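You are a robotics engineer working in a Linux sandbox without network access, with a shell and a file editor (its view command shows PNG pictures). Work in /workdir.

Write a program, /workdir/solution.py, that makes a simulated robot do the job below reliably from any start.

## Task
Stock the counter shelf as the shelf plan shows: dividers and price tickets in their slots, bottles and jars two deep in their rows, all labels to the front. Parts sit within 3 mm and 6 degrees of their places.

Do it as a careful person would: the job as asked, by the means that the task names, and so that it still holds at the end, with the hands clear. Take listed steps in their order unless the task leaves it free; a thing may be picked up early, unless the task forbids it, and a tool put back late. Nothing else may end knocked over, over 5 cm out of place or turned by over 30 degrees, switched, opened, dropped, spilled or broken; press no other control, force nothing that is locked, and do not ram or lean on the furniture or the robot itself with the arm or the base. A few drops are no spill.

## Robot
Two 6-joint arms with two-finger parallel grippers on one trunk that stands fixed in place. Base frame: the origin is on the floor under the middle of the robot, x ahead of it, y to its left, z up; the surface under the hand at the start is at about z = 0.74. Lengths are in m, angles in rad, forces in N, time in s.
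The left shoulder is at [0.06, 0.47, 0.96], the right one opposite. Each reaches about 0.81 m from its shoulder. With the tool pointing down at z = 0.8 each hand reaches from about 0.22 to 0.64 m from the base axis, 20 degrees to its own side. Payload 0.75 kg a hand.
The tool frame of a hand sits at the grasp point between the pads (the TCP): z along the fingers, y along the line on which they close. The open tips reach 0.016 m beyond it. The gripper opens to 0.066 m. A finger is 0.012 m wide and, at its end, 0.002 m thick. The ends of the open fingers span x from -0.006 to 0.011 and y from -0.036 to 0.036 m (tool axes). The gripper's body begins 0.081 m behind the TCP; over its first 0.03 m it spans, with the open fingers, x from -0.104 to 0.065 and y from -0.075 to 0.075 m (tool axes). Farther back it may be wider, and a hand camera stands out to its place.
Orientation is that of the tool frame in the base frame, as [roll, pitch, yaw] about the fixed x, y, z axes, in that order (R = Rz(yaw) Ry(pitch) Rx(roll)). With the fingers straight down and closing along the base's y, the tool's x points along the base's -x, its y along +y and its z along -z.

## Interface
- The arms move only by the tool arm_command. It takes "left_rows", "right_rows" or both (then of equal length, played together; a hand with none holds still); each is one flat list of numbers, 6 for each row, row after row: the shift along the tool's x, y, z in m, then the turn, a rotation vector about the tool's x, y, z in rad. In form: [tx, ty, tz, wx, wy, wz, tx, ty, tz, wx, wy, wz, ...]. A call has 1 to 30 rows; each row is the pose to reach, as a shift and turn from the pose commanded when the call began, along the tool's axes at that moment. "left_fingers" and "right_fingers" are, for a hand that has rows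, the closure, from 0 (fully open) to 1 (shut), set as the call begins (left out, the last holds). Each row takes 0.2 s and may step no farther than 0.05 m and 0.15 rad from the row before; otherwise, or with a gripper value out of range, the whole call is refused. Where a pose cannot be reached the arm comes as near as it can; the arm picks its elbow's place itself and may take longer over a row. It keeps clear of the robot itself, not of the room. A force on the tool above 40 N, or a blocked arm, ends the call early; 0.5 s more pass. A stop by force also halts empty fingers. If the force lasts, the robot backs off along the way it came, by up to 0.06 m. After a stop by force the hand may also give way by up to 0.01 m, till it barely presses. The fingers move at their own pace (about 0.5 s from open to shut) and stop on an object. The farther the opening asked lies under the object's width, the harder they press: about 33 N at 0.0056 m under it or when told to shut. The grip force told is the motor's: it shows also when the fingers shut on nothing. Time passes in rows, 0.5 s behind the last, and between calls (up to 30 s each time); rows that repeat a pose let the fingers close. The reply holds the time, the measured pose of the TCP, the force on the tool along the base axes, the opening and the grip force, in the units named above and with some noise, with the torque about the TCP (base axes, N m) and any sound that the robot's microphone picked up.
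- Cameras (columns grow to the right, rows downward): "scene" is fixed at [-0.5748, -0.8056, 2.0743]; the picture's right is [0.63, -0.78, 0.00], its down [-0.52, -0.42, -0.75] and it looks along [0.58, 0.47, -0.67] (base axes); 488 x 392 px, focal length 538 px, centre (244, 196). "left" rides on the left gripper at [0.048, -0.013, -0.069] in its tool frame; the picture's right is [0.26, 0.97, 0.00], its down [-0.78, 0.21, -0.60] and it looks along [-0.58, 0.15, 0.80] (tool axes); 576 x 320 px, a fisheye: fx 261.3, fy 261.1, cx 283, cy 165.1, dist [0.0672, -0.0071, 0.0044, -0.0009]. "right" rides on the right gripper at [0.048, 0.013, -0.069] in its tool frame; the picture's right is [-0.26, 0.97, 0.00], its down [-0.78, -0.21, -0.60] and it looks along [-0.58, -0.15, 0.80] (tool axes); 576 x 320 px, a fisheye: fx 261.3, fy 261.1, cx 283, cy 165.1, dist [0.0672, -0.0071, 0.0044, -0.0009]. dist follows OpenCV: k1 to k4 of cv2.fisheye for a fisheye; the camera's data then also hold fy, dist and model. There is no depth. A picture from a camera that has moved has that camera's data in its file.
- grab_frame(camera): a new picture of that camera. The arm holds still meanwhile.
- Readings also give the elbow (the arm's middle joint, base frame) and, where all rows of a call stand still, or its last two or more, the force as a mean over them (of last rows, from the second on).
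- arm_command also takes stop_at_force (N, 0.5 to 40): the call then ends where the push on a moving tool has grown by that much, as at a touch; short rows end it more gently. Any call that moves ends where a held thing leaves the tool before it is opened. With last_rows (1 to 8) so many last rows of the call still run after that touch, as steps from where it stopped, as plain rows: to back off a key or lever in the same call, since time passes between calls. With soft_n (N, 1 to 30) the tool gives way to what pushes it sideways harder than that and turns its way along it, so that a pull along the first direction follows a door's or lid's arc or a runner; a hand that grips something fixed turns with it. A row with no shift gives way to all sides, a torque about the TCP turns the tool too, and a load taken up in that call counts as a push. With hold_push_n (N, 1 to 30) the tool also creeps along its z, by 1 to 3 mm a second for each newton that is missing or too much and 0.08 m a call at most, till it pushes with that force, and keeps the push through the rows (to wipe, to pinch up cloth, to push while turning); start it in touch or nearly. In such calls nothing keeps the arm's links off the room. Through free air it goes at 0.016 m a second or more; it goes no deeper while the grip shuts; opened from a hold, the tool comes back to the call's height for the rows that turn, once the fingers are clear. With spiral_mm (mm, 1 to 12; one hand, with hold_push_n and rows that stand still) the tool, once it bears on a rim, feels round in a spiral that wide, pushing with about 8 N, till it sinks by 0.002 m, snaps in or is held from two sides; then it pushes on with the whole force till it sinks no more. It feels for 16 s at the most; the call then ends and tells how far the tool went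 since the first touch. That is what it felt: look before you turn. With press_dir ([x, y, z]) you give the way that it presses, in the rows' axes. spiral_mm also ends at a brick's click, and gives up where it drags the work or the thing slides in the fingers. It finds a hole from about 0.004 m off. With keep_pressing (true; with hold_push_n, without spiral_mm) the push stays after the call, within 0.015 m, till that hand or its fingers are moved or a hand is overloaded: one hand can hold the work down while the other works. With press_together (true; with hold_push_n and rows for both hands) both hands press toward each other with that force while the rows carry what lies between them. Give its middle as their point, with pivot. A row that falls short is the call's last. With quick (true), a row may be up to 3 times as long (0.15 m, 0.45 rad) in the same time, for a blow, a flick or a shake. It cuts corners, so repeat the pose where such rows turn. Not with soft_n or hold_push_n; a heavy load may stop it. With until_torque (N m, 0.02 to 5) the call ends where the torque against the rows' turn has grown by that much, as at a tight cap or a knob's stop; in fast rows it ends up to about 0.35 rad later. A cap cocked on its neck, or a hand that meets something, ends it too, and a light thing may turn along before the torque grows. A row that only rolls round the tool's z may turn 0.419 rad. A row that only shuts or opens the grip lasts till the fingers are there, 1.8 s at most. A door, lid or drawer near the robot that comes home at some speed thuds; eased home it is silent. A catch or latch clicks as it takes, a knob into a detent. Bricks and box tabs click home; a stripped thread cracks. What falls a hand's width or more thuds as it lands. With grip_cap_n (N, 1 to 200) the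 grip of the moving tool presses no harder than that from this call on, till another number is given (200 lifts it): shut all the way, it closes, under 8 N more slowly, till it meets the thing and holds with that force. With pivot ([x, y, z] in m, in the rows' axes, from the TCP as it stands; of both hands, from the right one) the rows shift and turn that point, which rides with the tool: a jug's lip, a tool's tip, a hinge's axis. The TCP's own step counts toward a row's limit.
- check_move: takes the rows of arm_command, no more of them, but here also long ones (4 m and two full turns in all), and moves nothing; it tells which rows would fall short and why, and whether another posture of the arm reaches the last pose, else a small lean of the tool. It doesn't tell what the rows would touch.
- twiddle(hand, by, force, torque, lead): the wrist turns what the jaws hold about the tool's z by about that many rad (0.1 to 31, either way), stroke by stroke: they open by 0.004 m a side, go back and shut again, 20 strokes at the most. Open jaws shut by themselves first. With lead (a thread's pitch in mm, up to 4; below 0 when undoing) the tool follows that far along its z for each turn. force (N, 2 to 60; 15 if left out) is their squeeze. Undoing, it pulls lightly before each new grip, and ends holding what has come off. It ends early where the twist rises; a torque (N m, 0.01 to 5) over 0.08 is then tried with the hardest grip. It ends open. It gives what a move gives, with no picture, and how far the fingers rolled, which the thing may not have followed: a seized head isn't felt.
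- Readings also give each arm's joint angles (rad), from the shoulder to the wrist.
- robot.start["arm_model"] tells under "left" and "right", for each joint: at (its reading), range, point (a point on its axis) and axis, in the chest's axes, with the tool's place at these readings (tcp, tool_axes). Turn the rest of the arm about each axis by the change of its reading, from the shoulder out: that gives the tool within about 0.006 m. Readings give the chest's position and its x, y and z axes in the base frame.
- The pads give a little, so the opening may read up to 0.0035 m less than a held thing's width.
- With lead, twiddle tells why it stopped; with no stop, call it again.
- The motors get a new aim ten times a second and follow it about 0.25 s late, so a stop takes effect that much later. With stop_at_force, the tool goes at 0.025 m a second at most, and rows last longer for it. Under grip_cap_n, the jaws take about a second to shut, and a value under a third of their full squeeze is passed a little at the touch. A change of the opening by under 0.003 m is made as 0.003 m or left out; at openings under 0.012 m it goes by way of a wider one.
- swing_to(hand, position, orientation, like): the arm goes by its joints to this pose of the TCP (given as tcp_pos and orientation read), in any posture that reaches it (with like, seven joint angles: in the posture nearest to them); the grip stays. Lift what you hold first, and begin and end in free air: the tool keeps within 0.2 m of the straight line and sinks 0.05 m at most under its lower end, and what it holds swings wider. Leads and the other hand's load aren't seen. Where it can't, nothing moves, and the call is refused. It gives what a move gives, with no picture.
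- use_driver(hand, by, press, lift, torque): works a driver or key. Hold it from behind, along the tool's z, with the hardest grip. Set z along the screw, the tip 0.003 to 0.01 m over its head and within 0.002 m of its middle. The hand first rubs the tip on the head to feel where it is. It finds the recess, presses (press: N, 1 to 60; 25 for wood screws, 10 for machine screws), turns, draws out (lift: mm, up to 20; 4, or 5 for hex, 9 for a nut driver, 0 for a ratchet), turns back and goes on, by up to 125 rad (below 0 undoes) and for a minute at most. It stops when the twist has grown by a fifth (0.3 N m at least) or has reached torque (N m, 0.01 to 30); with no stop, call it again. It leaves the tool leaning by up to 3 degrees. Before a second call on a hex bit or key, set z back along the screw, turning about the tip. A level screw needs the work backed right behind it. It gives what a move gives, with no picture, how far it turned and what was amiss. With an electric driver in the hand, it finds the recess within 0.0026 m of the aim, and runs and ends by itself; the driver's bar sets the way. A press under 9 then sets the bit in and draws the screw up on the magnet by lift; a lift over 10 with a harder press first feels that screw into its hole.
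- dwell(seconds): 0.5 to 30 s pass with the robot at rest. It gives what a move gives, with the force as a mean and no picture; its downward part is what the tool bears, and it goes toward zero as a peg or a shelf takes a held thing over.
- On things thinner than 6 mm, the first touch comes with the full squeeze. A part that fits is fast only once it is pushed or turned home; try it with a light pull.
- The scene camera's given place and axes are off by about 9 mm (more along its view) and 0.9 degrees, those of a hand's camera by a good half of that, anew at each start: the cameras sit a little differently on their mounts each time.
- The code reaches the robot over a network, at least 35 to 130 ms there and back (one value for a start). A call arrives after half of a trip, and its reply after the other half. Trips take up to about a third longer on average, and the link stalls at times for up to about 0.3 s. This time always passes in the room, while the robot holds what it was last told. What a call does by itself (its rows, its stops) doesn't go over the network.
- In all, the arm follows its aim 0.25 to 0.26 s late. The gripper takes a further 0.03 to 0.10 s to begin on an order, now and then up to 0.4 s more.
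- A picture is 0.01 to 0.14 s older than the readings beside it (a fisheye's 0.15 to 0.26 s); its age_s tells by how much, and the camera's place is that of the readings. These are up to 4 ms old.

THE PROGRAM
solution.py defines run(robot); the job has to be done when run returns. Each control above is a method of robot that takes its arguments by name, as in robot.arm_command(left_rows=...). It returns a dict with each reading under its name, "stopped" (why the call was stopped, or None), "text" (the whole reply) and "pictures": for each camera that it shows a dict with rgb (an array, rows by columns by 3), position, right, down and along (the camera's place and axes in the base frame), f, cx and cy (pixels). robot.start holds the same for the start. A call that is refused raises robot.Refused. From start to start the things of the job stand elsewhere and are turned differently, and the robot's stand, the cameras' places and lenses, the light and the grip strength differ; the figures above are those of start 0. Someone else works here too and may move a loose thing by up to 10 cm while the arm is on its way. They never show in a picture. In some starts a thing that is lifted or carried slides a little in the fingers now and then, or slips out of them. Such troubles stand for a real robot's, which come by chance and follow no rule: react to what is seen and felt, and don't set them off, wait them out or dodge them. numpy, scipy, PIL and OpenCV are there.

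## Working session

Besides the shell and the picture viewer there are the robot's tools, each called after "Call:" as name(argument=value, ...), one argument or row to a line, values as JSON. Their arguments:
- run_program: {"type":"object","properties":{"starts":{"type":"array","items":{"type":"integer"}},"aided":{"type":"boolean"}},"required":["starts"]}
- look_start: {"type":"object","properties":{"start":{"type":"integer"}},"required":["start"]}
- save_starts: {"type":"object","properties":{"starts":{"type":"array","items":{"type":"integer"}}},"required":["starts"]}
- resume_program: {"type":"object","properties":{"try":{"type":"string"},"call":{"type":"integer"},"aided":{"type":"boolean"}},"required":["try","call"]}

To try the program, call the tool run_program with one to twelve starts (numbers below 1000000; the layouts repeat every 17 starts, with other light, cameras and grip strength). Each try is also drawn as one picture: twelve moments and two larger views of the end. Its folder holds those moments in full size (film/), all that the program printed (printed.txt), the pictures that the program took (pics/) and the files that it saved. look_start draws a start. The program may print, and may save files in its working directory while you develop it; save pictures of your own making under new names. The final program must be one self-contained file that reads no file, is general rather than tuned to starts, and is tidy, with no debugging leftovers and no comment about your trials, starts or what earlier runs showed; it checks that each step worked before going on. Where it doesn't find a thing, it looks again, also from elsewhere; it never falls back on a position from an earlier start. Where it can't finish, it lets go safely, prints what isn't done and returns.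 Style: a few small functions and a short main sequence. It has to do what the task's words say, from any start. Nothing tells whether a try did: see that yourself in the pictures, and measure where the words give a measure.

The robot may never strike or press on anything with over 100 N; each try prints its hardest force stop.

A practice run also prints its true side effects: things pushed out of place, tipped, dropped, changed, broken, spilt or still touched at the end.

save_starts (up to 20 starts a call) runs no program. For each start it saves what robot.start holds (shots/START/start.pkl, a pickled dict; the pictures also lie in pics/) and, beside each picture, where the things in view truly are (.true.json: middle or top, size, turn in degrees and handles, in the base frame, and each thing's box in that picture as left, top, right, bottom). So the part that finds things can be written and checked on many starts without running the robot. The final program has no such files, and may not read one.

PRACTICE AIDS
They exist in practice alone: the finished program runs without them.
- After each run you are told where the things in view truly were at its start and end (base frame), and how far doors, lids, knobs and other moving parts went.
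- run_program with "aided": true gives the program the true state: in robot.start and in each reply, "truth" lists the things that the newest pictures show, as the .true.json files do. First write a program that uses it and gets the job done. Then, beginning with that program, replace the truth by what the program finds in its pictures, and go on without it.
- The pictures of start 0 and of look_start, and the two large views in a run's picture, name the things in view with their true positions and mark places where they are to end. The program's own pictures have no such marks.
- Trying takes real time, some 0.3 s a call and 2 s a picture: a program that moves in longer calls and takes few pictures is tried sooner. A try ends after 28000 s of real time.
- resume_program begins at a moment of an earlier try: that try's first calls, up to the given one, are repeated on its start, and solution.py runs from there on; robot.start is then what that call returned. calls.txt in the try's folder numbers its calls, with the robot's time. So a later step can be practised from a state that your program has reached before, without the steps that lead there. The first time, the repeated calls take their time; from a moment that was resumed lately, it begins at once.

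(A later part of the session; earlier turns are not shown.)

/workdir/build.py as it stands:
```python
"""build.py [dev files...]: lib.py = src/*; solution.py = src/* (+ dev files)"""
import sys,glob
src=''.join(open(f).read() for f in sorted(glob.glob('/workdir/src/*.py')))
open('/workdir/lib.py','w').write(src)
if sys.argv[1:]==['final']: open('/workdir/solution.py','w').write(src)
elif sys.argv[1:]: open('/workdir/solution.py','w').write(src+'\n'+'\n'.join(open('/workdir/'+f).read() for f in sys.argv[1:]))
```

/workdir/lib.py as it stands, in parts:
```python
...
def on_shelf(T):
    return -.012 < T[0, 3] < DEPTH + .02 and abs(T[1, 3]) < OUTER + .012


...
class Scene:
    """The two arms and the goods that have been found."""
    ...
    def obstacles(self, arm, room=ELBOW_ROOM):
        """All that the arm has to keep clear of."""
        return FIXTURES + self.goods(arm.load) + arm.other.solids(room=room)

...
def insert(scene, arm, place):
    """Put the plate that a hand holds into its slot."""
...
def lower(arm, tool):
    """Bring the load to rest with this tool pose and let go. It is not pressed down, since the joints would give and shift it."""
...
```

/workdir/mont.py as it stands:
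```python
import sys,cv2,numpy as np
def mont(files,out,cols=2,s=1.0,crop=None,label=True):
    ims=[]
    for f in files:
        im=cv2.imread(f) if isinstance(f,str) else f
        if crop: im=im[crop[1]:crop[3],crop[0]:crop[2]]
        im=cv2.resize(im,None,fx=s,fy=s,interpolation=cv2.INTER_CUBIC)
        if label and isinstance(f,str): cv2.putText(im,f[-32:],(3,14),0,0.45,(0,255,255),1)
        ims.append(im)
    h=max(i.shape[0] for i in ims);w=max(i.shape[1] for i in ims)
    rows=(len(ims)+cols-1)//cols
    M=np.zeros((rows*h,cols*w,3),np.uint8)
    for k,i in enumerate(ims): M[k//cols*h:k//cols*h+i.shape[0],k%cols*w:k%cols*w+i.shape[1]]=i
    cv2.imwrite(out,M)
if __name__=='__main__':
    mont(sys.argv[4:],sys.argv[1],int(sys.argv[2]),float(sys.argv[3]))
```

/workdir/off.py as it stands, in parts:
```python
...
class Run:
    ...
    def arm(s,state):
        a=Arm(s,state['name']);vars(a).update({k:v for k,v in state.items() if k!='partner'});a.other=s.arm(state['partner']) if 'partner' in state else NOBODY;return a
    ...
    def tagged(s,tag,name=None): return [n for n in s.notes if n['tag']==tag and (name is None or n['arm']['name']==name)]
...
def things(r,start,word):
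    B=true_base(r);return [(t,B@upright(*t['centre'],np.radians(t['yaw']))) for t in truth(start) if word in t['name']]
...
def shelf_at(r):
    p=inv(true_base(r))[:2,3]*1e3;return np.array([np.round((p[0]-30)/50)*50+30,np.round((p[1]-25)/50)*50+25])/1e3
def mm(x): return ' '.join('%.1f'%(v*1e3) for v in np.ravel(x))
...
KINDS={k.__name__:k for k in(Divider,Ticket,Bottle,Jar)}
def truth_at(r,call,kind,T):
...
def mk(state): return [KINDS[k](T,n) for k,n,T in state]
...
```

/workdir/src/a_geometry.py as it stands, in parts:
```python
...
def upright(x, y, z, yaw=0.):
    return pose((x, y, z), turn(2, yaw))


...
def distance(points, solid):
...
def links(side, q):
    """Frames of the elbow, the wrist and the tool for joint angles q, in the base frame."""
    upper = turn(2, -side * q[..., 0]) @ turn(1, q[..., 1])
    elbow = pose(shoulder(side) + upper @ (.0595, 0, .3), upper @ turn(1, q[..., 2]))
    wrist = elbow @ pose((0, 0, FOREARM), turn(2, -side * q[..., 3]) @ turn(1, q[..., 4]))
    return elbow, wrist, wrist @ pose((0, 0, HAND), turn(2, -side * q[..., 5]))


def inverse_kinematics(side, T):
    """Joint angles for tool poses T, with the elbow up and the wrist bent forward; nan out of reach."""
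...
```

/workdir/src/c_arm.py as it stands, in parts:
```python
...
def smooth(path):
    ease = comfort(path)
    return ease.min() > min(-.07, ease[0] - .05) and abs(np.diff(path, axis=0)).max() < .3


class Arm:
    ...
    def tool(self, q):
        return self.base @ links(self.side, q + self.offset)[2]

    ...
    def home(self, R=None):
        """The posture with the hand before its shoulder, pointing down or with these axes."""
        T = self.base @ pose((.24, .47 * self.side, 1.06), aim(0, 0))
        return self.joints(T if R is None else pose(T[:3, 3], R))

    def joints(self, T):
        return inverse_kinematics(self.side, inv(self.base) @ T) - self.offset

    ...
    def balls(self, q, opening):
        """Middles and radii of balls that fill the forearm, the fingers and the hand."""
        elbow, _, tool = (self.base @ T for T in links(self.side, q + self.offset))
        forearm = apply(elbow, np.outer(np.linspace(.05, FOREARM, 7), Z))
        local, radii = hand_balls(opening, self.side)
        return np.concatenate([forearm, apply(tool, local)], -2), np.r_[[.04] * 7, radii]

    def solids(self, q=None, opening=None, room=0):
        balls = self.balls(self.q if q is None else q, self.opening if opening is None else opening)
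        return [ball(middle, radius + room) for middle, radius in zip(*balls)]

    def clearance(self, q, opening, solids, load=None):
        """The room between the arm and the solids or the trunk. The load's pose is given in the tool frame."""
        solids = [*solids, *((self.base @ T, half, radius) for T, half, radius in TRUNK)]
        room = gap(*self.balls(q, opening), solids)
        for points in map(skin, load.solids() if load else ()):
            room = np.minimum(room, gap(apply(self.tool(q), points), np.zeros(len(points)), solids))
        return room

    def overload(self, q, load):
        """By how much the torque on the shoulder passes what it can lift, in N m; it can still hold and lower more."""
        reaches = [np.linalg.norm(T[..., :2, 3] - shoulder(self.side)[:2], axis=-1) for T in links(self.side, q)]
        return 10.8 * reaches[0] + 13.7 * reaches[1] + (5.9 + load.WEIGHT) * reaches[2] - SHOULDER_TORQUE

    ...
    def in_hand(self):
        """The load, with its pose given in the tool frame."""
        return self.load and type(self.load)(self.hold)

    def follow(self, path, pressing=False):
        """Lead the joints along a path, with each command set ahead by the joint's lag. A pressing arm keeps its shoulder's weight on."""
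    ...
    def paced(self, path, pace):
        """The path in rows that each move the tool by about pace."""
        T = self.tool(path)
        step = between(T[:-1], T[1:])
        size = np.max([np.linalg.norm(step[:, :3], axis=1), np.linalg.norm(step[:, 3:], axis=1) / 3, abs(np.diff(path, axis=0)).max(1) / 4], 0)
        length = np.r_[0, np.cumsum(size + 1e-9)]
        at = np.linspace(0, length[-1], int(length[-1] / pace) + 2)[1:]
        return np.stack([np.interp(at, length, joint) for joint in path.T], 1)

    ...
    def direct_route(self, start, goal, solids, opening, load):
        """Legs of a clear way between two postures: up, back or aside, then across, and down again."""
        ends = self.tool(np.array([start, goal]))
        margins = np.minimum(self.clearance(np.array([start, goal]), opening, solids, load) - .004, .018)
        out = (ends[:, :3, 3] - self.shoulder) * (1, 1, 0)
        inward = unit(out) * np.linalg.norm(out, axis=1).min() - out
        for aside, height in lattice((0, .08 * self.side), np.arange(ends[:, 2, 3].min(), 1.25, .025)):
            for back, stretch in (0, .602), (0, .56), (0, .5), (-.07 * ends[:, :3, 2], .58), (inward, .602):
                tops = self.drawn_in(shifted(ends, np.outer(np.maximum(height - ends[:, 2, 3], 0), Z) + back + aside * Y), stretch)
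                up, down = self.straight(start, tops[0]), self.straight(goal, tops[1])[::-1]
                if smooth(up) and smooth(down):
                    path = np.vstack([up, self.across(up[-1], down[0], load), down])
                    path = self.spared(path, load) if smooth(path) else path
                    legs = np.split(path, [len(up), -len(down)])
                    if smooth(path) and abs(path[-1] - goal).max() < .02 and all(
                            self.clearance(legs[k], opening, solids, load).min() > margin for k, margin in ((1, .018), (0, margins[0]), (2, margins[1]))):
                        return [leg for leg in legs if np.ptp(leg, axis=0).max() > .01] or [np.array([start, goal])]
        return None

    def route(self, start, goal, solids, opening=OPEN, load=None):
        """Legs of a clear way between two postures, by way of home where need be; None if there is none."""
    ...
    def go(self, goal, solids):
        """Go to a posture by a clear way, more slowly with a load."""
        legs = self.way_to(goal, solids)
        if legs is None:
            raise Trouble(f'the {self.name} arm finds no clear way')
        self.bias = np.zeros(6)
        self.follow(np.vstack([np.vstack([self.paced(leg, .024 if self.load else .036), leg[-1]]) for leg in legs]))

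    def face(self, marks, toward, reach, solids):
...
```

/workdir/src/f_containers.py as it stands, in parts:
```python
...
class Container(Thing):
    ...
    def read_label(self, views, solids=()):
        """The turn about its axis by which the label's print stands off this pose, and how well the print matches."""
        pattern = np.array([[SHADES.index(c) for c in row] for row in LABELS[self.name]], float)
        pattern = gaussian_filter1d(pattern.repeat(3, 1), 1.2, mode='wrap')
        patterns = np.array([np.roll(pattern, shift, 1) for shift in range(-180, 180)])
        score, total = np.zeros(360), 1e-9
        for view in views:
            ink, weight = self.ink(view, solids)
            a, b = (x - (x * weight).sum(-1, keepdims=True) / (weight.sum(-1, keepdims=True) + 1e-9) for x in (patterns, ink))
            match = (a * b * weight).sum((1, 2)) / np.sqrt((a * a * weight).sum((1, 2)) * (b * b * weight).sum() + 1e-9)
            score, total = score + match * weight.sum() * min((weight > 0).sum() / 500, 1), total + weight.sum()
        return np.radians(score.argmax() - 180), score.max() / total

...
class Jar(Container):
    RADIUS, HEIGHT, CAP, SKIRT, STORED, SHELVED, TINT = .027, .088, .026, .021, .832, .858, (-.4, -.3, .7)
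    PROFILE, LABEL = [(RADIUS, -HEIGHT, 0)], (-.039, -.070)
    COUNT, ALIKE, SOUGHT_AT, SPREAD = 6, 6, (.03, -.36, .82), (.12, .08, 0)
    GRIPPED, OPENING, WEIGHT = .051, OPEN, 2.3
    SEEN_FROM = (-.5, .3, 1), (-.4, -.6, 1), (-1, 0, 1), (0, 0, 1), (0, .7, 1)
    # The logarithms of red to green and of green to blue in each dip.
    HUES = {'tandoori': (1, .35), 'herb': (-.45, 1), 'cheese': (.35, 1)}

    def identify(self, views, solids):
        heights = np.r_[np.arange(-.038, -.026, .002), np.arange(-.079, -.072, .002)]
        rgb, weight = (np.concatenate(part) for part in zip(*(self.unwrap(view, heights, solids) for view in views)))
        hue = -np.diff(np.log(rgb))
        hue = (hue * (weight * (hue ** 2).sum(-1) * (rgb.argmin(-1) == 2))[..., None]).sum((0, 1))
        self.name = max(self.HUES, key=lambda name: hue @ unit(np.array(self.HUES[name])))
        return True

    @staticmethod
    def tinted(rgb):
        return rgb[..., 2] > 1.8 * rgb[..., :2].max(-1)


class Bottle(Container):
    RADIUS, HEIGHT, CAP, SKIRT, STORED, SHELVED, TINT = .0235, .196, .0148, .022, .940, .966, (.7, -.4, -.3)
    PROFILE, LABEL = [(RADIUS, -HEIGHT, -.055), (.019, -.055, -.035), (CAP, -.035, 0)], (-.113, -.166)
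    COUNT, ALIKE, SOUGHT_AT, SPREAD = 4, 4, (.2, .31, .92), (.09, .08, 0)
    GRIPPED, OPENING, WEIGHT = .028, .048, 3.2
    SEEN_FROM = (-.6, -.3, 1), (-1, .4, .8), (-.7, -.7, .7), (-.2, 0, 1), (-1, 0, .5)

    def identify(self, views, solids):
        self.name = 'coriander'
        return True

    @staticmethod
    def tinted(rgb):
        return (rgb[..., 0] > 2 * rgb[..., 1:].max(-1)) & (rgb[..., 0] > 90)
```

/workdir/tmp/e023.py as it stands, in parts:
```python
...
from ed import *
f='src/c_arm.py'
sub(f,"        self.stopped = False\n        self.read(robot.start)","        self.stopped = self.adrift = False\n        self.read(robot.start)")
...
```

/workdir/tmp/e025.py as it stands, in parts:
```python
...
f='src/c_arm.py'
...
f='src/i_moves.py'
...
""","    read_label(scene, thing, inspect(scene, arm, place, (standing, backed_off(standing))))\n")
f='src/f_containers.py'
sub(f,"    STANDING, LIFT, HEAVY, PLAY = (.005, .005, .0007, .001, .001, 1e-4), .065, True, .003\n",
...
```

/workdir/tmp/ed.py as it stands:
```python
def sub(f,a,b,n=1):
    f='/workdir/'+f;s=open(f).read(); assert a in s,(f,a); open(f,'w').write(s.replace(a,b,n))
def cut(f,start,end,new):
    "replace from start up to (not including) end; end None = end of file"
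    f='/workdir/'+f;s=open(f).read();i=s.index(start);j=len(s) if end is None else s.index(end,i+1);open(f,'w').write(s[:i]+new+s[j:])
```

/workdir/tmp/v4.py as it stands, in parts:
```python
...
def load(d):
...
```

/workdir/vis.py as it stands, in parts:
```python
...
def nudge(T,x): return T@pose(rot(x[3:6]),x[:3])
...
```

```bash
cd /workdir; export OMP_NUM_THREADS=1 OPENBLAS_NUM_THREADS=1; cat off.py | cut -c1-200; cat > tmp/d1.py <<'E'
"clearance of arm balls to each thing call by call"
import sys;sys.path.insert(0,'/workdir')
from off import *
r=Run(sys.argv[1]);a0,b0=int(sys.argv[2]),int(sys.argv[3])
last={}
looks=[n for n in r.notes if n['tag']=='look']
for n in r.notes:
    if n['tag']=='follow' and a0<=n['call']<=b0:
        L=[l for l in looks if l['call']<=n['call']][-1]
        st=L['arm'] if L['arm']['name']==n['name'] else L['arm']['partner']
        a=r.arm(st)
        rep=r.log[n['call']][2]
        op=rep[n['name']+'_opening']
        P,R=a.balls(n['q'],op)
        out=[]
        for k,nm,T in L['things']:
            if k in('Jar','Bottle','Divider'):
                t=KINDS[k](T,nm)
                d=np.min([distance(P,s)-R for s in t.solids()],0)
                out.append((d.min(),k[0]+str(np.round(T[:2,3]*1e3).astype(int)),int(d.argmin())-len(R)))
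        out.sort()
        print(n['call'],n['name'][0],'tcp',mm(a.tool(n['q'])[:3,3]),'F',rep[n['name']+'_force'],' '.join('%s:%.0f(%d)'%(b,d*1e3,i) for d,b,i in out[:3]))
E
python3 tmp/d1.py 025_start127 730 760
```

```text
"""offline helpers"""
from lib import *
import pickle,glob,json,os
from mont import mont
np.set_printoptions(precision=4,suppress=True,linewidth=200)
class NOBODY:
    solids=staticmethod(lambda:[])
class Run:
    def __init__(s,d):
        s.dir=d if d.startswith('/') else '/workdir/runs/'+d;s.log,s.notes=pickle.load(open(s.dir+'/log.pkl','rb'));s.start=s.log[0][2]
        files=sorted([f for f in glob.glob(s.dir+'/pics/*.png') if not os.path.basename(f).startswith('000')],key=lambda f:int(os.path.basename(f).split('_')[0]))
        calls=[i for i,l in enumerate(s.log) if l[0]=='grab_frame'];s.files=dict(zip(calls[::-1],files[::-1]))
    def picture(s,n,name):
        p=dict(s.log[n][2]['pictures'][name]);p['rgb']=cv2.imread(s.files[n])[...,::-1].copy();return p
    def arm(s,state):
        a=Arm(s,state['name']);vars(a).update({k:v for k,v in state.items() if k!='partner'});a.other=s.arm(state['partner']) if 'partner' in state else NOBODY;return a
    def view(s,note,key='arm'):
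        a=s.fresh(s.arm(note[key]),note['call']);n=note['call']
        while a.name not in s.log[n][2].get('pictures',{}): n-=1
        v=View(s.picture(n,a.name),a);v.call=n;return v
    def fresh(s,a,n):
        while 'left_tcp_pos' not in s.log[n][2]: n-=1
        for x in a,a.other:
            if x is not NOBODY: x.read(s.log[n][2])
        return a
    def tagged(s,tag,name=None): return [n for n in s.notes if n['tag']==tag and (name is None or n['arm']['name']==name)]
def bgr(v,s=1,gamma=1):
    im=(255*(v.rgb[...,::-1].clip(0,255)/255)**gamma).astype(np.uint8)
    return cv2.resize(im,None,fx=s,fy=s,interpolation=cv2.INTER_CUBIC) if s!=1 else np.ascontiguousarray(im)
def dots(im,uv,s=1,c=(0,255,0),r=1):
    for u in np.reshape(uv,(-1,2)): cv2.circle(im,tuple(np.int32((u+.5)*s).tolist()),r,c,-1)
    return im
def truth(start):
    T={}
    for f in glob.glob(f'/workdir/shots/{start%17}/pics/*.true.json'):
        for t in json.load(open(f))['things']: T[(t['name'],tuple(t['centre']))]=t
    return list(T.values())
def true_base(r):
    l,rr=[r.arm(r.tagged('cal',h)[-1]['arm']).shoulder for h in('left','right')]
    d=l-rr;yaw=np.arctan2(d[1],d[0])-np.pi/2;m=(l+rr)/2
    return upright(m[0],m[1],0,yaw)@pose((-.06,0,0))
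def things(r,start,word):
    B=true_base(r);return [(t,B@upright(*t['centre'],np.radians(t['yaw']))) for t in truth(start) if word in t['name']]
def zoom(v,P,f=900,w=500,h=400,gamma=.7):
    "upright pinhole picture toward P; returns image and a projector"
    e=v.T[:3,3];z=unit(np.array(P)-e);x=np.cross(z,Z) if abs(z[2])<.97 else np.cross(z,X)*-1;x=unit(x);R=np.c_[x,np.cross(z,x),z]
    g=np.stack(np.meshgrid((np.arange(w)-w/2)/f,(np.arange(h)-h/2)/f),-1);g=np.concatenate([g,np.ones((h,w,1))],-1)@R.T
    uv=v.project(e+g).astype(np.float32);im=cv2.remap(bgr(v,1,gamma),uv,None,cv2.INTER_CUBIC)
    def pr(Q):
        Q=(np.asarray(Q)-e)@R;return Q[...,:2]/Q[...,2:]*f+(w/2,h/2)
    return im,pr
SURVEYS={int(d.split('start')[1]):d for d in sorted(glob.glob('/workdir/runs/00[78]_start*'))}
def sheet(r,notes,out='/workdir/tmp/a.png',cols=4,s=1,crop=None,draw=None):
    ims=[]
    for n in notes:
        v=r.view(n);im=bgr(v,s,.75)
        if draw: draw(im,v,n)
        if crop: im=np.ascontiguousarray(im[crop[1]*s:crop[3]*s,crop[0]*s:crop[2]*s])
        cv2.putText(im,'%d %s'%(n['call'],n['tag']),(3,14),0,.5,(0,255,255),1);ims.append(im)
    mont(ims,out,cols)
def shelf_at(r):
    p=inv(true_base(r))[:2,3]*1e3;return np.array([np.round((p[0]-30)/50)*50+30,np.round((p[1]-25)/50)*50+25])/1e3
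def mm(x): return ' '.join('%.1f'%(v*1e3) for v in np.ravel(x))
def tw(x): return mm(x[:3])+'/'+' '.join('%.1f'%v for v in np.degrees(x[3:]))
KINDS={k.__name__:k for k in(Divider,Ticket,Bottle,Jar)}
def truth_at(r,call,kind,T):
    "true pose (top middle, upright assumed) of the thing nearest to T at this call"
    if not hasattr(r,'shelf'): r.shelf=shelf_at(r)
    L=r.log[call][2].get('truth')
    if not L: return None
    k=KINDS[kind];c=apply(T,(0,0,-k.HEIGHT/2));best=None
    for t in L:
        if kind.lower() in t['name']:
            p=np.array(t['centre'])-(*r.shelf,0)
            if best is None or np.linalg.norm(p-c)<np.linalg.norm(best[0]-c): best=p,t
    return best and (c-best[0],np.degrees(wrap(yaw_of(T)-np.radians(best[1]['yaw']))) if k is not Divider else np.degrees(wrap(2*(yaw_of(T)-np.radians(best[1]['yaw'])))/2),best[1])
def looks(r): return {n['call']:n for n in r.tagged('look')}
def mk(state): return [KINDS[k](T,n) for k,n,T in state]
def overlay(r,n,size=(450,340),which='after',gamma=.7):
    "zoomed pictures of a refine note, with the fitted edges"
    th=mk(n['things']);t=th.pop(n['index']);t.T=n[which];S=UNDERFOOT+[s for o in th for s in o.solids()];out=[];L=looks(r)
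    for c in n['views']:
        v=r.view(L[c]);P=apply(t.T,(0,0,-t.HEIGHT/2));d=np.linalg.norm(P-v.T[:3,3])
        im,pr=zoom(v,P,min(size)*d/(max(t.HEIGHT,getattr(t,'LENGTH',0)*.8)+.04),*size,gamma)
        e=t.visible_edges(v,t.T,S)
        if len(e):
            uv,nr,st=find_edges(v,e,inv(t.T)@v.T,2);ok=(st>2.5)&(abs(((uv-v.project(apply(t.T,e[:,:3])))*nr).sum(1))<1.2)
            dots(im,pr(apply(t.T,e[ok,:3]))-.5,1,(0,255,0),1);dots(im,pr(apply(t.T,e[~ok,:3]))-.5,1,(0,0,255),1)
        cv2.putText(im,'%d %s %s %.2f'%(c,L[c]['arm']['name'][0],n['why'],n['share']),(3,14),0,.5,(0,255,255),1);out.append(im)
    return out
def scene_at(r,call):
    "offline scene as of the last look at or before this call, with the arms as at this call"
    n=[n for n in r.tagged('look') if n['call']<=call][-1];sc=Scene(r);sc.things=mk(n['things'])
    for a in sc.arms:
        st=n['arm'] if n['arm']['name']==a.name else n['arm']['partner'];vars(a).update({k:v for k,v in st.items() if k!='partner'})
        a.open_view=r.view([x for x in r.tagged('look',a.name) if x['why']=='calibrate'][-1])
    for m in r.notes:
        if n['call']<=m['call']<=call and m['tag']=='refine':
            sc.things[m['index']].T=m['after']
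    for m in r.tagged('follow'):
        if m['call']<=call:
            a=sc.arms[m['name']=='right'];a.q,a.target,a.command=m['q'],m['target'],m['command']
    return sc
730 l tcp 86.2 166.2 1000.2 F [5.5, -4.1, -0.9] B[126 162]:13(-33) B[ 56 159]:32(-45) B[56 79]:52(-41)
734 l tcp -239.0 496.8 1061.8 F [3.6, 0.1, 2.0] B[ 56 159]:405(-5) B[126 160]:442(-5) B[56 79]:466(-5)
736 r tcp 104.4 33.1 992.6 F [1.6, 1.2, 2.0] B[56 79]:27(-54) B[125  78]:31(-33) B[ 56 159]:94(-53)
738 r tcp 121.2 69.3 961.4 F [-7.0, -4.4, 1.3] B[56 79]:6(-40) B[125  78]:9(-31) B[124 158]:52(-53)
739 r tcp 121.5 69.6 961.4 F [-6.0, -4.9, 1.5] B[56 79]:6(-40) B[125  78]:9(-31) B[124 158]:52(-53)
740 r tcp 119.5 72.1 960.7 F [-1.1, -1.2, 2.0] B[56 79]:3(-40) B[125  78]:6(-31) B[124 158]:50(-53)
741 r tcp 120.4 71.1 961.2 F [-2.5, -1.3, 2.1] B[56 79]:4(-40) B[125  78]:7(-31) B[124 158]:51(-53)
742 r tcp 122.0 70.4 965.2 F [0.3, 0.0, 2.5] B[56 79]:6(-40) B[125  78]:9(-52) B[124 158]:51(-53)
744 r tcp 123.7 68.7 1037.1 F [-9.1, -5.3, -3.3] B[125  78]:56(-54) B[56 79]:67(-44) B[124 158]:81(-54)
745 r tcp 120.4 73.4 1018.9 F [2.1, 0.9, -2.8] B[125  78]:38(-33) B[56 79]:49(-44) B[124 158]:67(-54)
747 l tcp 9.2 143.0 1018.9 F [-4.1, 3.6, -0.5] B[ 56 159]:36(-54) B[56 79]:65(-32) B[124 158]:83(-53)
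750 r tcp 120.0 74.0 1028.5 F [-7.8, -5.2, -3.9] B[123  82]:-1(-31) B[56 79]:57(-44) B[124 158]:72(-54)
751 r tcp 120.3 73.0 971.0 F [1.3, 1.3, -2.2] B[123  82]:-9(-54) B[56 79]:16(-40) B[124 158]:51(-53)
752 r tcp 121.0 72.9 964.6 F [3.0, 2.2, -0.8] B[123  82]:-12(-52) B[56 79]:16(-40) B[124 158]:51(-53)
753 r tcp 122.6 72.8 964.8 F [1.8, 0.6, -2.3] B[123  82]:-13(-52) B[56 79]:17(-40) B[124 158]:51(-53)
754 r tcp 121.6 73.6 964.6 F [-1.6, -1.7, -0.2] B[123  82]:-12(-52) B[56 79]:16(-40) B[124 158]:51(-53)
755 r tcp 122.6 72.9 964.6 F [2.1, 0.7, -0.2] B[123  82]:-13(-52) B[56 79]:17(-40) B[124 158]:51(-53)
757 r tcp 109.9 35.0 996.1 F [8.3, 6.2, -0.6] B[123  82]:20(-53) B[56 79]:30(-54) B[124 158]:93(-53)
760 r tcp -226.3 -451.5 1063.4 F [4.4, 0.6, 2.5] J[  54 -159]:405(-53) J[ 124 -159]:453(-53) J[ 54 -79]:458(-49)
```

```bash
cd /workdir; export OMP_NUM_THREADS=1 OPENBLAS_NUM_THREADS=1; cat > tmp/d2.py <<'E'
"truth changes of things call by call"
import sys;sys.path.insert(0,'/workdir')
from off import *
r=Run(sys.argv[1]);a0,b0=int(sys.argv[2]),int(sys.argv[3]);word=sys.argv[4]
sh=np.r_[shelf_at(r),0];prev=None
for i,l in enumerate(r.log):
    if a0<=i<=b0 and l[2].get('truth'):
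        s=sorted((t['name'][-12:],tuple(np.round((np.array(t['centre'])-sh)*1e3).astype(int).tolist()),t['yaw']) for t in l[2]['truth'] if any(w in t['name'] for w in word.split(',')))
        s=[x for x in s if -50<x[1][1]<130]
        if s!=prev: print(i,l[0],list(l[2]['pictures']),' '.join('%s%s%d'%(x[0][-3:],x[1],x[2]) for x in s).replace(', ',','))
        prev=s
E
python3 tmp/d2.py 025_start127 690 800 jar,bottle,divider; python3 - <<'E'
import sys;sys.path.insert(0,'/workdir')
from off import *
r=Run('025_start127')
for i in range(732,760): print(i,r.log[i][0],[k for k in r.log[i][1]][:2],r.log[i][2]['time'],r.log[i][2].get('right_opening'),[l for l in r.log[i][2]['text'].split('\n') if 'sound' in l.lower() or 'heard' in l.lower()])
E
```

```text
690 arm_command [] der(90,-40,788)180 der(90,40,788)0 der(90,120,788)0 jar(126,1,814)-91 tle(56,79,868)-88 tle(126,78,868)-88
720 grab_frame ['right'] der(90,-40,788)180 der(90,40,788)0 der(90,120,788)0 jar(56,2,814)-89 jar(126,1,814)-91 tle(56,79,868)-88 tle(126,78,868)-88
743 arm_command [] der(90,-40,788)180 der(90,40,788)0 der(90,120,788)0 jar(56,2,814)-89 jar(126,1,814)-91 tle(56,79,868)-88 tle(127,78,868)-88
744 arm_command [] der(90,-40,788)180 der(90,40,788)0 der(90,120,788)0 jar(56,2,814)-89 jar(126,1,814)-91 tle(56,79,868)-88 tle(128,77,941)-86
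745 arm_command [] der(90,-41,788)180 der(90,41,788)0 der(90,120,788)0 jar(56,2,814)-89 jar(125,7,818)-101 tle(56,79,868)-88 tle(123,80,922)-84
746 arm_command [] der(90,-41,788)180 der(90,41,788)0 der(90,120,788)0 jar(56,2,814)-89 jar(125,7,818)-101 tle(56,79,868)-88 tle(122,80,921)-84
748 grab_frame ['left'] der(90,-41,788)180 der(90,41,788)0 der(90,120,788)0 jar(125,7,818)-101 tle(56,79,868)-88 tle(122,80,921)-84
750 arm_command [] der(90,-41,788)180 der(90,41,788)0 der(90,120,788)0 jar(125,7,818)-101 tle(56,79,868)-88 tle(124,81,932)-84
751 arm_command [] der(90,-41,788)180 der(90,41,788)0 der(90,120,788)0 jar(125,7,818)-101 tle(56,79,868)-88 tle(124,81,875)-84
752 arm_command [] der(90,-41,788)180 der(90,41,788)0 der(90,120,788)0 jar(125,7,818)-101 tle(56,79,868)-88 tle(124,80,868)-84
753 arm_command [] der(90,-41,788)180 der(90,41,788)0 der(90,120,788)0 jar(125,7,818)-101 tle(56,79,868)-88 tle(126,80,869)-84
754 arm_command [] der(90,-41,788)180 der(90,41,788)0 der(90,120,788)0 jar(125,7,818)-101 tle(56,79,868)-88 tle(125,81,868)-84
755 arm_command [] der(90,-41,788)180 der(90,41,788)0 der(90,120,788)0 jar(125,7,818)-101 tle(56,79,868)-88 tle(125,80,868)-84
756 arm_command [] der(90,-41,788)180 der(90,41,788)0 der(90,120,788)0 jar(125,7,818)-101 tle(56,79,868)-88 tle(124,80,868)-84
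767 arm_command [] der(90,-41,788)180 der(90,41,788)0 der(90,120,788)0 jar(125,7,818)-101 tle(56,79,868)-88 tle(125,80,868)-84
768 arm_command [] der(90,-41,788)180 der(90,41,788)0 der(90,120,788)0 jar(125,7,818)-101 tle(56,79,868)-88 tle(124,80,934)-87
769 arm_command [] der(90,-41,788)180 der(90,41,788)0 der(90,120,788)0 jar(125,7,818)-101 tle(56,79,868)-88 tle(124,80,928)-91
770 arm_command [] der(90,-41,788)180 der(90,41,788)0 der(90,120,788)0 jar(125,7,818)-101 tle(56,79,868)-88 tle(124,80,927)-91
771 arm_command [] der(90,-41,788)180 der(90,41,788)0 der(90,120,788)0 jar(125,7,818)-101 tle(56,79,868)-88 tle(124,80,926)-91
774 arm_command [] der(90,-41,788)180 der(90,41,788)0 der(90,120,788)0 jar(125,7,818)-101 tle(56,79,868)-88 tle(124,79,933)-90
775 arm_command [] der(90,-42,788)180 der(90,41,788)0 der(90,120,788)0 jar(125,6,818)-102 tle(56,79,868)-88 tle(125,79,883)-91
776 arm_command [] der(90,-42,788)180 der(90,41,788)0 der(90,120,788)0 jar(125,6,818)-102 tle(56,79,868)-88 tle(124,79,872)-91
777 arm_command [] der(90,-42,788)180 der(90,41,788)0 der(90,120,788)0 jar(125,6,818)-102 tle(56,79,868)-88 tle(125,80,871)-90
778 arm_command [] der(90,-42,788)180 der(90,41,788)0 der(90,120,788)0 jar(125,6,818)-102 tle(56,79,868)-88 tle(124,80,868)-90
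779 arm_command [] der(90,-42,788)180 der(90,41,788)0 der(90,120,788)0 jar(125,6,818)-102 tle(56,79,868)-88 tle(125,80,870)-91
780 arm_command [] der(90,-42,788)180 der(90,41,788)0 der(90,120,788)0 jar(125,6,818)-102 tle(56,79,868)-88 tle(124,80,868)-91
795 grab_frame ['left'] der(90,-42,788)180 der(90,41,788)0 der(90,120,788)0 jar(56,2,882)-90 jar(125,6,818)-102 tle(56,79,868)-88 tle(124,80,868)-91
797 arm_command [] der(90,-42,788)180 der(90,41,788)0 der(90,120,788)0 jar(55,3,882)-90 jar(125,6,818)-102 tle(56,79,868)-88 tle(124,80,868)-91
798 arm_command [] der(90,-42,788)180 der(90,41,788)0 der(90,120,788)0 jar(54,1,827)-90 jar(125,6,818)-102 tle(56,79,868)-88 tle(124,80,868)-91
799 arm_command [] der(90,-42,788)180 der(90,41,788)0 der(90,120,788)0 jar(55,1,817)-90 jar(125,6,818)-102 tle(56,79,868)-88 tle(124,80,868)-91
800 arm_command [] der(90,-42,788)180 der(90,41,788)0 der(90,120,788)0 jar(55,0,814)-90 jar(125,6,818)-102 tle(56,79,868)-88 tle(124,80,868)-91Traceback (most recent call last):
  File "<stdin>", line 4, in <module>
KeyError: 'time'
```

```bash
cd /workdir; export OMP_NUM_THREADS=1 OPENBLAS_NUM_THREADS=1; python3 - <<'E'
import sys;sys.path.insert(0,'/workdir')
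from off import *
r=Run('025_start127')
F={n['call']:n for n in r.tagged('follow')}
L=[l for l in r.tagged('look') if l['call']==737][0]
a=r.arm(L['arm'])
prev=F[742]['command']
for i in (744,745):
    rows=np.reshape(r.log[i][1]['right_rows'],(-1,6));T0=a.tool(prev)
    print(i,len(rows),r.log[i][2]['text'][:200].replace('\n',' | '))
    for x in rows:
        T=nudge(T0,x);q=a.joints(T);print(mm(T[:3,3]),np.round(q,2))
    prev=F[i]['command']
E
grep -n "^74[3-6]" runs/025_start127/calls.txt | cut -c1-200
```

```text
744 16 time: 1679.1 | left_tcp_pos: [0.2396, 0.4752, 1.0622] | left_orientation: [3.116, 0.002, 3.133] | left_force: [1.3, 0.4, -0.3] | left_ft_torque: [-0.01, -0.04, -0.03] | left_opening: 0.0483 | left_finger_force: 0
128.1 68.9 999.3 [ 0.66  0.92  0.79  1.13  0.44 -1.34]
128.5 68.7 1003.8 [ 0.65  0.92  0.77  1.12  0.46 -1.32]
128.9 68.5 1008.4 [ 0.65  0.92  0.75  1.1   0.47 -1.3 ]
129.3 68.2 1012.9 [ 0.65  0.92  0.73  1.08  0.49 -1.28]
129.7 68.0 1017.6 [ 0.64  0.92  0.72  1.07  0.5  -1.26]
130.1 67.8 1022.2 [ 0.64  0.93  0.7   1.05  0.51 -1.24]
130.4 67.5 1026.8 [ 0.64  0.93  0.68  1.04  0.53 -1.22]
130.8 67.3 1031.4 [ 0.64  0.93  0.66  1.02  0.54 -1.2 ]
131.1 67.0 1036.1 [ 0.64  0.93  0.64  1.    0.55 -1.18]
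131.4 66.8 1040.6 [ 0.64  0.94  0.62  0.99  0.56 -1.16]
131.7 66.5 1045.2 [ 0.64  0.94  0.6   0.97  0.57 -1.14]
132.0 66.3 1049.7 [ 0.63  0.94  0.58  0.96  0.58 -1.12]
132.3 66.0 1054.1 [ 0.63  0.94  0.57  0.94  0.59 -1.1 ]
132.5 65.8 1058.5 [ 0.63  0.95  0.55  0.93  0.6  -1.08]
132.8 65.5 1062.8 [ 0.63  0.95  0.53  0.91  0.61 -1.06]
132.8 65.5 1062.8 [ 0.63  0.95  0.53  0.91  0.61 -1.06]
745 15 time: 1682.9 | left_tcp_pos: [0.2394, 0.4752, 1.0623] | left_orientation: [3.114, 0.002, 3.133] | left_force: [1.8, 0.4, -0.1] | left_mean force: [1.76, 0.29, 0.11] | left_ft_torque: [-0.01, 0.04, -0.02] | left_o
120.8 61.5 1066.5 [ 0.62  0.92  0.55  0.93  0.69 -1.1 ]
119.3 52.5 1079.5 [ 0.6   0.94  0.48  0.94  0.78 -1.1 ]
117.3 42.2 1094.6 [ 0.57  0.96  0.37  0.94  0.88 -1.07]
115.0 30.5 1111.9 [0.55  nan  nan  nan  nan  nan]
112.4 18.3 1130.0 [0.52  nan  nan  nan  nan  nan]
110.0 6.0 1147.7 [0.5 nan nan nan nan nan]
110.0 6.0 1147.7 [0.5 nan nan nan nan nan]
111.6 21.3 1124.0 [0.53  nan  nan  nan  nan  nan]
113.6 33.0 1105.8 [0.55  nan  nan  nan  nan  nan]
115.4 44.5 1088.1 [ 0.58  0.96  0.41  0.95  0.87 -1.08]
116.8 54.7 1072.6 [ 0.6   0.93  0.5   0.95  0.78 -1.11]
118.0 63.5 1059.3 [ 0.63  0.92  0.57  0.94  0.68 -1.11]
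119.2 72.6 1046.1 [ 0.65  0.93  0.6   0.93  0.61 -1.1 ]
119.2 72.6 1046.1 [ 0.65  0.93  0.6   0.93  0.61 -1.1 ]
119.2 72.6 1046.1 [ 0.65  0.93  0.6   0.93  0.61 -1.1 ]
743:743 1675.3 s arm_command
744:744 1679.1 s arm_command
745:745 1682.9 s arm_command
746:746 1686.3 s arm_command
```

```bash
cd /workdir; export OMP_NUM_THREADS=1 OPENBLAS_NUM_THREADS=1; cat > tmp/d3.py <<'E'
import sys;sys.path.insert(0,'/workdir')
from off import *
r=Run('025_start127')
F={n['call']:n for n in r.tagged('follow')}
L=[l for l in r.tagged('look') if l['call']==737][0]
a=r.arm(L['arm'])
prev=F[744]['command']
rows=np.reshape(r.log[745][1]['right_rows'],(-1,6));T0=links(-1,prev)[2]
for x in rows:
    q=inverse_kinematics(-1,nudge(T0,x));print(np.round(q,3),'ov %.2f'%a.overload(q,Bottle),mm(a.tool(q)[:3,3]))
print(F[744]['q'],F[744]['target'],F[745]['q'],F[745]['target'])
print(r.log[745][2]['text'][-700:])
E
python3 tmp/d3.py; cat dev/stall.py | head -60
```

```text
[ 0.622  0.914  0.56   0.937  0.686 -1.111] ov 2.54 119.5 61.4 1067.2
[ 0.599  0.915  0.514  0.95   0.775 -1.118] ov 2.45 115.9 52.4 1080.7
[ 0.576  0.915  0.461  0.957  0.864 -1.106] ov 2.33 111.7 42.0 1096.1
[ 0.553  0.915  0.4    0.961  0.952 -1.089] ov 2.18 106.9 30.4 1113.5
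[ 0.532  0.916  0.337  0.962  1.031 -1.062] ov 2.00 101.9 18.4 1131.3
[ 0.513  0.916  0.272  0.957  1.099 -1.027] ov 1.81 97.2 6.3 1148.7
[ 0.513  0.916  0.272  0.957  1.099 -1.027] ov 1.81 97.2 6.3 1148.7
[ 0.537  0.916  0.352  0.956  1.021 -1.065] ov 2.04 101.9 21.3 1125.3
[ 0.558  0.915  0.415  0.957  0.945 -1.094] ov 2.20 106.2 32.8 1107.3
[ 0.58   0.915  0.477  0.955  0.859 -1.114] ov 2.35 110.5 44.2 1089.5
[ 0.603  0.915  0.531  0.95   0.771 -1.122] ov 2.46 114.2 54.4 1073.7
[ 0.626  0.914  0.578  0.939  0.683 -1.111] ov 2.55 117.4 63.2 1059.8
[ 0.647  0.935  0.585  0.92   0.615 -1.092] ov 2.69 120.6 72.2 1046.0
[ 0.647  0.935  0.585  0.92   0.615 -1.092] ov 2.69 120.6 72.2 1046.0
[ 0.647  0.935  0.585  0.92   0.615 -1.092] ov 2.69 120.6 72.2 1046.0
[ 0.6453  0.9284  0.6156  0.906   0.5968 -1.086 ] [ 0.648   0.937   0.6162  0.9033  0.601  -1.0865] [ 0.6481  0.9629  0.5969  0.915   0.621  -1.094 ] [ 0.645   0.9575  0.5863  0.9108  0.6234 -1.095 ]
left_ft_torque: [-0.01, 0.04, -0.02]
left_opening: 0.0483
left_finger_force: 0.1
left_joint angles: [0.002, -0.6, 0.0, 2.101, -0.028, 1.639, -0.009]
left_elbow: [-0.0602, 0.47, 1.241]
right_tcp_pos: [0.5971, 0.0523, 1.0167]
right_orientation: [-2.906, 1.208, -1.728]
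right_force: [2.1, 0.9, -2.8]
right_mean force: [4.43, 2.81, -2.79]
right_ft_torque: [0.01, 0.07, 0.09]
right_opening: 0.0285
right_finger_force: 32.8
right_joint angles: [0.648, 0.963, 0.0, 0.597, 0.915, 0.621, -1.094]
right_elbow: [0.2829, -0.3008, 1.0821]
right joints allow a turn about the tool's z of: [4.014, -1.92]
chest position: [-0.0001, -0.0, 0.9601]
chest axes: [[1.0, 0.0, -0.0001], [0.0, 1.0, 0.0], [0.0001, 0.0, 1.0]]

def posture(arm, q2, q6, pitch=1.92):
    ze = .96 + UPPER_ARM * np.cos(q2 + ELBOW_BEND)
    fore = max(np.arccos(np.clip((1.135 - ze) / .3, -1, 1)), q2 + .3)
    return np.array([.85, q2, fore - q2, 0, pitch - fore, q6])


def raw(arm, qs, tag):
    q0 = arm.q.copy(); t0 = LOG[-1][2].get('time'); stop = False
    try:
        arm.send(qs)
    except Trouble:
        stop = True
    note('test', what=tag, q0=q0, q=arm.q.copy(), cmd=qs[-1], dt=LOG[-1][2]['time'] - t0, stop=stop, load=bool(arm.load), F=LOG[-1][2]['left_force'], M=LOG[-1][2]['left_ft_torque'])
    if stop:
        arm.swing(arm.q)


def tests(arm, q2s, q6):
    e = np.eye(6)[1]
    for q2 in q2s:
        q = posture(arm, q2, q6)
        raw(arm, list(np.linspace(arm.command, q, 8)[1:]), 'go')
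        for k in range(2):
            c = q.copy(); c[1] = arm.q[1] - .115
            raw(arm, [c, c], 'step')
        raw(arm, list(np.linspace(arm.command, q, 4)[1:]), 'go')
        raw(arm, [q - e * (.06 + .04 * k) for k in range(6)], 'ramp')


@recorded
def run(robot):
    scene = Scene(robot)
    scene.prepare()
    scene.survey(Bottle)
    arm = scene.arms[0]
    arm.go(posture(arm, .5, 0), scene.obstacles(arm))
    tests(arm, (.7, .9, 1.0, 1.1), 0)
    arm.target = arm.q
    scene.park(arm)
    thing = min(scene.known(Bottle), key=lambda t: np.linalg.norm(t.T[:2, 3] - arm.shoulder[:2]))
    grasps, costs = grasps_of(thing)
    grasps = grasps.reshape(-1, 4, 4)
    T = thing.T @ grasps
    q = arm.joints(T)
    cost = np.nan_to_num(abs(q[:, 3]) + abs(q[:, 5]) + 3 * abs(np.arccos(-T[:, 2, 2]) - 1.15), nan=99) + .2 * strain(arm, T, thing, FIXTURES + scene.goods(thing))
    pick(scene, arm, thing, grasps[cost.argmin()])
    arm.rise(.03)
    legs = arm.way_to(posture(arm, .5, arm.q[5]), scene.obstacles(arm))
    for leg in legs or [np.array([arm.q, posture(arm, .5, arm.q[5])])]:
        arm.follow(arm.paced(leg, .006))
    tests(arm, (.5, .6, .7, .78, .86, .94, 1.02, 1.1), arm.q[5])
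```

```bash
cd /workdir; export OMP_NUM_THREADS=1 OPENBLAS_NUM_THREADS=1
cat > tmp/d4.py <<'E'
"re-plan the logged container carries"
import sys,time;sys.path.insert(0,'/workdir')
from off import *
def carries(r):
    ns=r.notes;out=[]
    for i,n in enumerate(ns):
        if n['tag']=='refine' and n['why']=='inspect' and n['kind'] in('Jar','Bottle'):
            h=n['holder'];fs=[m for m in ns[:i] if m['tag']=='follow' and m['name']==h['name']]
            if not fs[-2]['load']: continue
            sc=Scene(r);sc.things=mk(n['things']);a=r.arm(h);a.other.q=a.other.home();t=sc.things[n['index']];a.load=t
            out.append((fs[-1]['call'],sc,a,t,fs[-2]['target'],fs[-1]['target']))
    return out
if __name__=='__main__':
  rows=[]
  for g in sys.argv[1].split(','):
    for d in sorted(glob.glob('/workdir/runs/'+g)):
        r=Run(d)
        for c,sc,a,t,s,e in carries(r):
            t0=time.process_time();S=sc.obstacles(a);legs=a.route(s,e,S,t.GRIPPED,a.in_hand());dt=time.process_time()-t0
            if legs is None: rows.append((d[-9:],c,str(t)[-6:],-1,-1,-1,0,dt));continue
            P=np.vstack(legs);goods=[x for o in sc.things if o is not t and isinstance(o,Container) for x in o.solids()]
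            cl=a.clearance(P,t.GRIPPED,goods,a.in_hand());al=a.clearance(P,t.GRIPPED,S,a.in_hand())
            L=np.linalg.norm(np.diff(a.tool(P)[:,:3,3],axis=0),axis=1).sum()
            rows.append((d[-9:],c,str(t)[-6:],cl.min()*1e3,min(cl[0],cl[-1])*1e3,al.min()*1e3,L*1e3,dt))
  pickle.dump(rows,open(sys.argv[2],'wb'))
  A=np.array([x[3:] for x in rows]);print(len(A),'none',(A[:,0]<0).sum(),'cpu',A[:,4].mean(),A[:,4].max(),'len',A[:,3].mean())
  print('goods clearance pct',np.percentile(A[A[:,0]>=0,0],[0,2,5,10,25,50]))
  for x in rows:
      if x[3]<min(17,x[4]-3) or x[3]<0: print(x[0],x[1],x[2],'%.0f ends %.0f all %.0f len %.0f'%x[3:7])
E
python3 build.py; time python3 tmp/d4.py '023*,025*' tmp/d4_old.pkl | head -50
```

```text
364 none 0 cpu 0.046221348181318705 0.24220766300000207 len 336.75164102624984
goods clearance pct [ 9.1112 12.6281 14.2449 15.4435 16.8775 23.1262]
_start107 477 ri jar 9 ends 25 all 8 len 708
_start107 736 ri jar 12 ends 16 all 12 len 517
_start112 956 ri jar 11 ends 15 all 11 len 432
_start114 812 ri jar 14 ends 18 all 14 len 525
_start127 745 bottle 12 ends 22 all 11 len 236
_start133 522 ri jar 13 ends 26 all 8 len 653
_start133 607 ri jar 12 ends 16 all 12 len 440
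_start135 480 ri jar 14 ends 27 all 8 len 660
_start146 842 ri jar 12 ends 15 all 12 len 433
real	0m23.379s
user	0m22.724s
sys	0m0.424s
```

```bash
cd /workdir; export OMP_NUM_THREADS=1 OPENBLAS_NUM_THREADS=1; cat > tmp/d5.py <<'E'
"label yaw error (est - true) by name and situation; position bias"
import sys;sys.path.insert(0,'/workdir')
from off import *
D={};Pz={}
for g in sys.argv[1].split(','):
  for d in sorted(glob.glob('/workdir/runs/'+g)):
    r=Run(d);why=None
    for n in r.notes:
        if n['tag']=='refine':
            why=n['why']
            if n['kind'] in('Jar','Bottle') and why in('set_down','review'):
                tr=truth_at(r,n['call'],n['kind'],n['after'])
                if tr and np.linalg.norm(tr[0])<.006 and on_shelf(n['after']): Pz.setdefault((n['kind'],why),[]).append(tr[0]*1e3)
        if n['tag']=='label' and n['score']>.6:
            T=n['T']@upright(0,0,0,n['angle']);tr=truth_at(r,n['call'],n['kind'],T)
            if tr and np.linalg.norm(tr[0])<.008: D.setdefault((n['name'],why,bool(on_shelf(T))),[]).append(tr[1])
for k in sorted(D):
    v=np.array(D[k]);print(k,len(v),'mean %.1f sd %.1f'%(v.mean(),v.std()),np.percentile(v,[0,5,50,95,100]).round(1))
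for k in sorted(Pz):
    v=np.array(Pz[k]);print(k,len(v),v.mean(0).round(2),v.std(0).round(2))
E
python3 tmp/d5.py '023*,025*'
```

```text
('cheese', 'inspect', True) 25 mean -0.8 sd 1.6 [-6.9 -2.8 -0.9  1.1  1.2]
('cheese', 'look_closely', False) 25 mean 0.3 sd 0.7 [-2. -0. -0.  1.  1.]
('cheese', 'set_down', True) 8 mean 0.0 sd 0.9 [-1.9 -1.4  0.   1.   1. ]
('coriander', 'inspect', False) 17 mean -0.5 sd 3.5 [-7.2 -7.1 -0.1  4.7  7.1]
('coriander', 'inspect', True) 163 mean -0.7 sd 2.7 [-14.1  -4.9  -1.    3.6   9. ]
('coriander', 'look_closely', False) 97 mean -0.5 sd 1.0 [-3. -2. -1.  1.  2.]
('coriander', 'look_closely', True) 1 mean 0.0 sd 0.0 [0. 0. 0. 0. 0.]
('coriander', 'set_down', False) 17 mean -1.2 sd 2.0 [-6.4 -4.  -1.2  1.2  3.7]
('coriander', 'set_down', True) 151 mean -1.3 sd 1.1 [-4.  -3.2 -1.3  0.2  2. ]
('herb', 'inspect', True) 58 mean 0.4 sd 1.4 [-3.1 -1.2  0.2  2.3  4.2]
('herb', 'look_closely', False) 48 mean 0.2 sd 0.6 [-1. -1.  0.  1.  1.]
('herb', 'set_down', True) 37 mean 0.4 sd 0.9 [-2.  -1.2  0.5  1.3  1.5]
('tandoori', 'inspect', True) 40 mean 1.0 sd 1.7 [-2.1 -1.2  1.1  4.1  5.1]
('tandoori', 'look_closely', False) 24 mean 0.5 sd 0.6 [-1. -0.  1.  1.  1.]
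('tandoori', 'set_down', True) 35 mean 0.8 sd 0.8 [-0.4 -0.1  0.7  2.1  2.9]
('Bottle', 'review') 136 [-0.25 -0.39  0.55] [0.4  0.5  0.31]
('Bottle', 'set_down') 165 [-0.19  0.07  0.2 ] [0.64 0.62 0.47]
('Jar', 'review') 136 [-0.31 -0.09  0.84] [0.33 0.59 0.47]
('Jar', 'set_down') 124 [-0.09 -0.09  0.66] [0.48 0.55 0.41]
```

```bash
cd /workdir; export OMP_NUM_THREADS=1 OPENBLAS_NUM_THREADS=1; python3 - <<'E'
import sys;sys.path.insert(0,'tmp')
from ed import *
f='src/c_arm.py'
sub(f,'''        """The path in rows that each move the tool by about pace."""''','''        """The path in rows that each move the tool by about pace, which may differ from step to step."""''')
sub(f,'''        length = np.r_[0, np.cumsum(size + 1e-9)]
        at = np.linspace(0, length[-1], int(length[-1] / pace) + 2)[1:]
''','''        length = np.r_[0, np.cumsum(size / pace + 1e-9)]
        at = np.linspace(0, length[-1], int(length[-1]) + 2)[1:]
''')
sub(f,'''                    if smooth(path) and abs(path[-1] - goal).max() < .02 and all(
                            self.clearance(legs[k], opening, solids, load).min() > margin for k, margin in ((1, .018), (0, margins[0]), (2, margins[1]))):
''','''                    needs = margins[0], .018 if np.ptp(legs[1], axis=0).max() > .06 else margins.min(), margins[1]
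                    if smooth(path) and abs(path[-1] - goal).max() < .02 and all(
                            self.clearance(legs[k], opening, solids, load).min() > needs[k] for k in (1, 0, 2)):
''')
sub(f,'''        """Go to a posture by a clear way, more slowly with a load."""''','''        """Go to a posture by a clear way; more slowly with a load, and where there is little room."""''')
sub(f,'''        self.bias = np.zeros(6)
        self.follow(np.vstack([np.vstack([self.paced(leg, .024 if self.load else .036), leg[-1]]) for leg in legs]))
''','''        self.bias, rows = np.zeros(6), []
        for leg in legs:
            room = self.clearance(leg, self.opening, solids, self.in_hand())
            rows += [*self.paced(leg, np.interp(np.minimum(room[1:], room[:-1]), (.015, .04), (.007, .024) if self.load else (.014, .036))), leg[-1]]
        self.follow(rows)
''')
f='src/f_containers.py'
sub(f,"np.radians(score.argmax() - 180), score.max() / total","np.radians(score.argmax() - self.FRONT), score.max() / total")
sub(f,"PROFILE, LABEL = [(RADIUS, -HEIGHT, 0)], (-.039, -.070)","PROFILE, LABEL, FRONT = [(RADIUS, -HEIGHT, 0)], (-.039, -.070), 180.4")
sub(f,"(CAP, -.035, 0)], (-.113, -.166)","(CAP, -.035, 0)], (-.113, -.166), 179")
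sub(f,"    PROFILE, LABEL = [(RADIUS, -HEIGHT, -.055)","    PROFILE, LABEL, FRONT = [(RADIUS, -HEIGHT, -.055)")
E
python3 build.py; python3 tmp/d4.py '023*,025*' tmp/d4_new.pkl | head -50
```

```text
364 none 0 cpu 0.04541040065109892 0.2466759240000016 len 327.6998951927326
goods clearance pct [ 9.1112 12.7394 14.2967 15.471  16.9024 23.1262]
_start107 477 ri jar 9 ends 25 all 8 len 708
_start107 736 ri jar 12 ends 16 all 12 len 517
_start112 956 ri jar 11 ends 15 all 11 len 432
_start114 812 ri jar 14 ends 18 all 14 len 525
_start133 522 ri jar 13 ends 26 all 8 len 653
_start133 607 ri jar 12 ends 16 all 12 len 440
_start135 480 ri jar 14 ends 27 all 8 len 660
_start146 842 ri jar 12 ends 15 all 12 len 433
```

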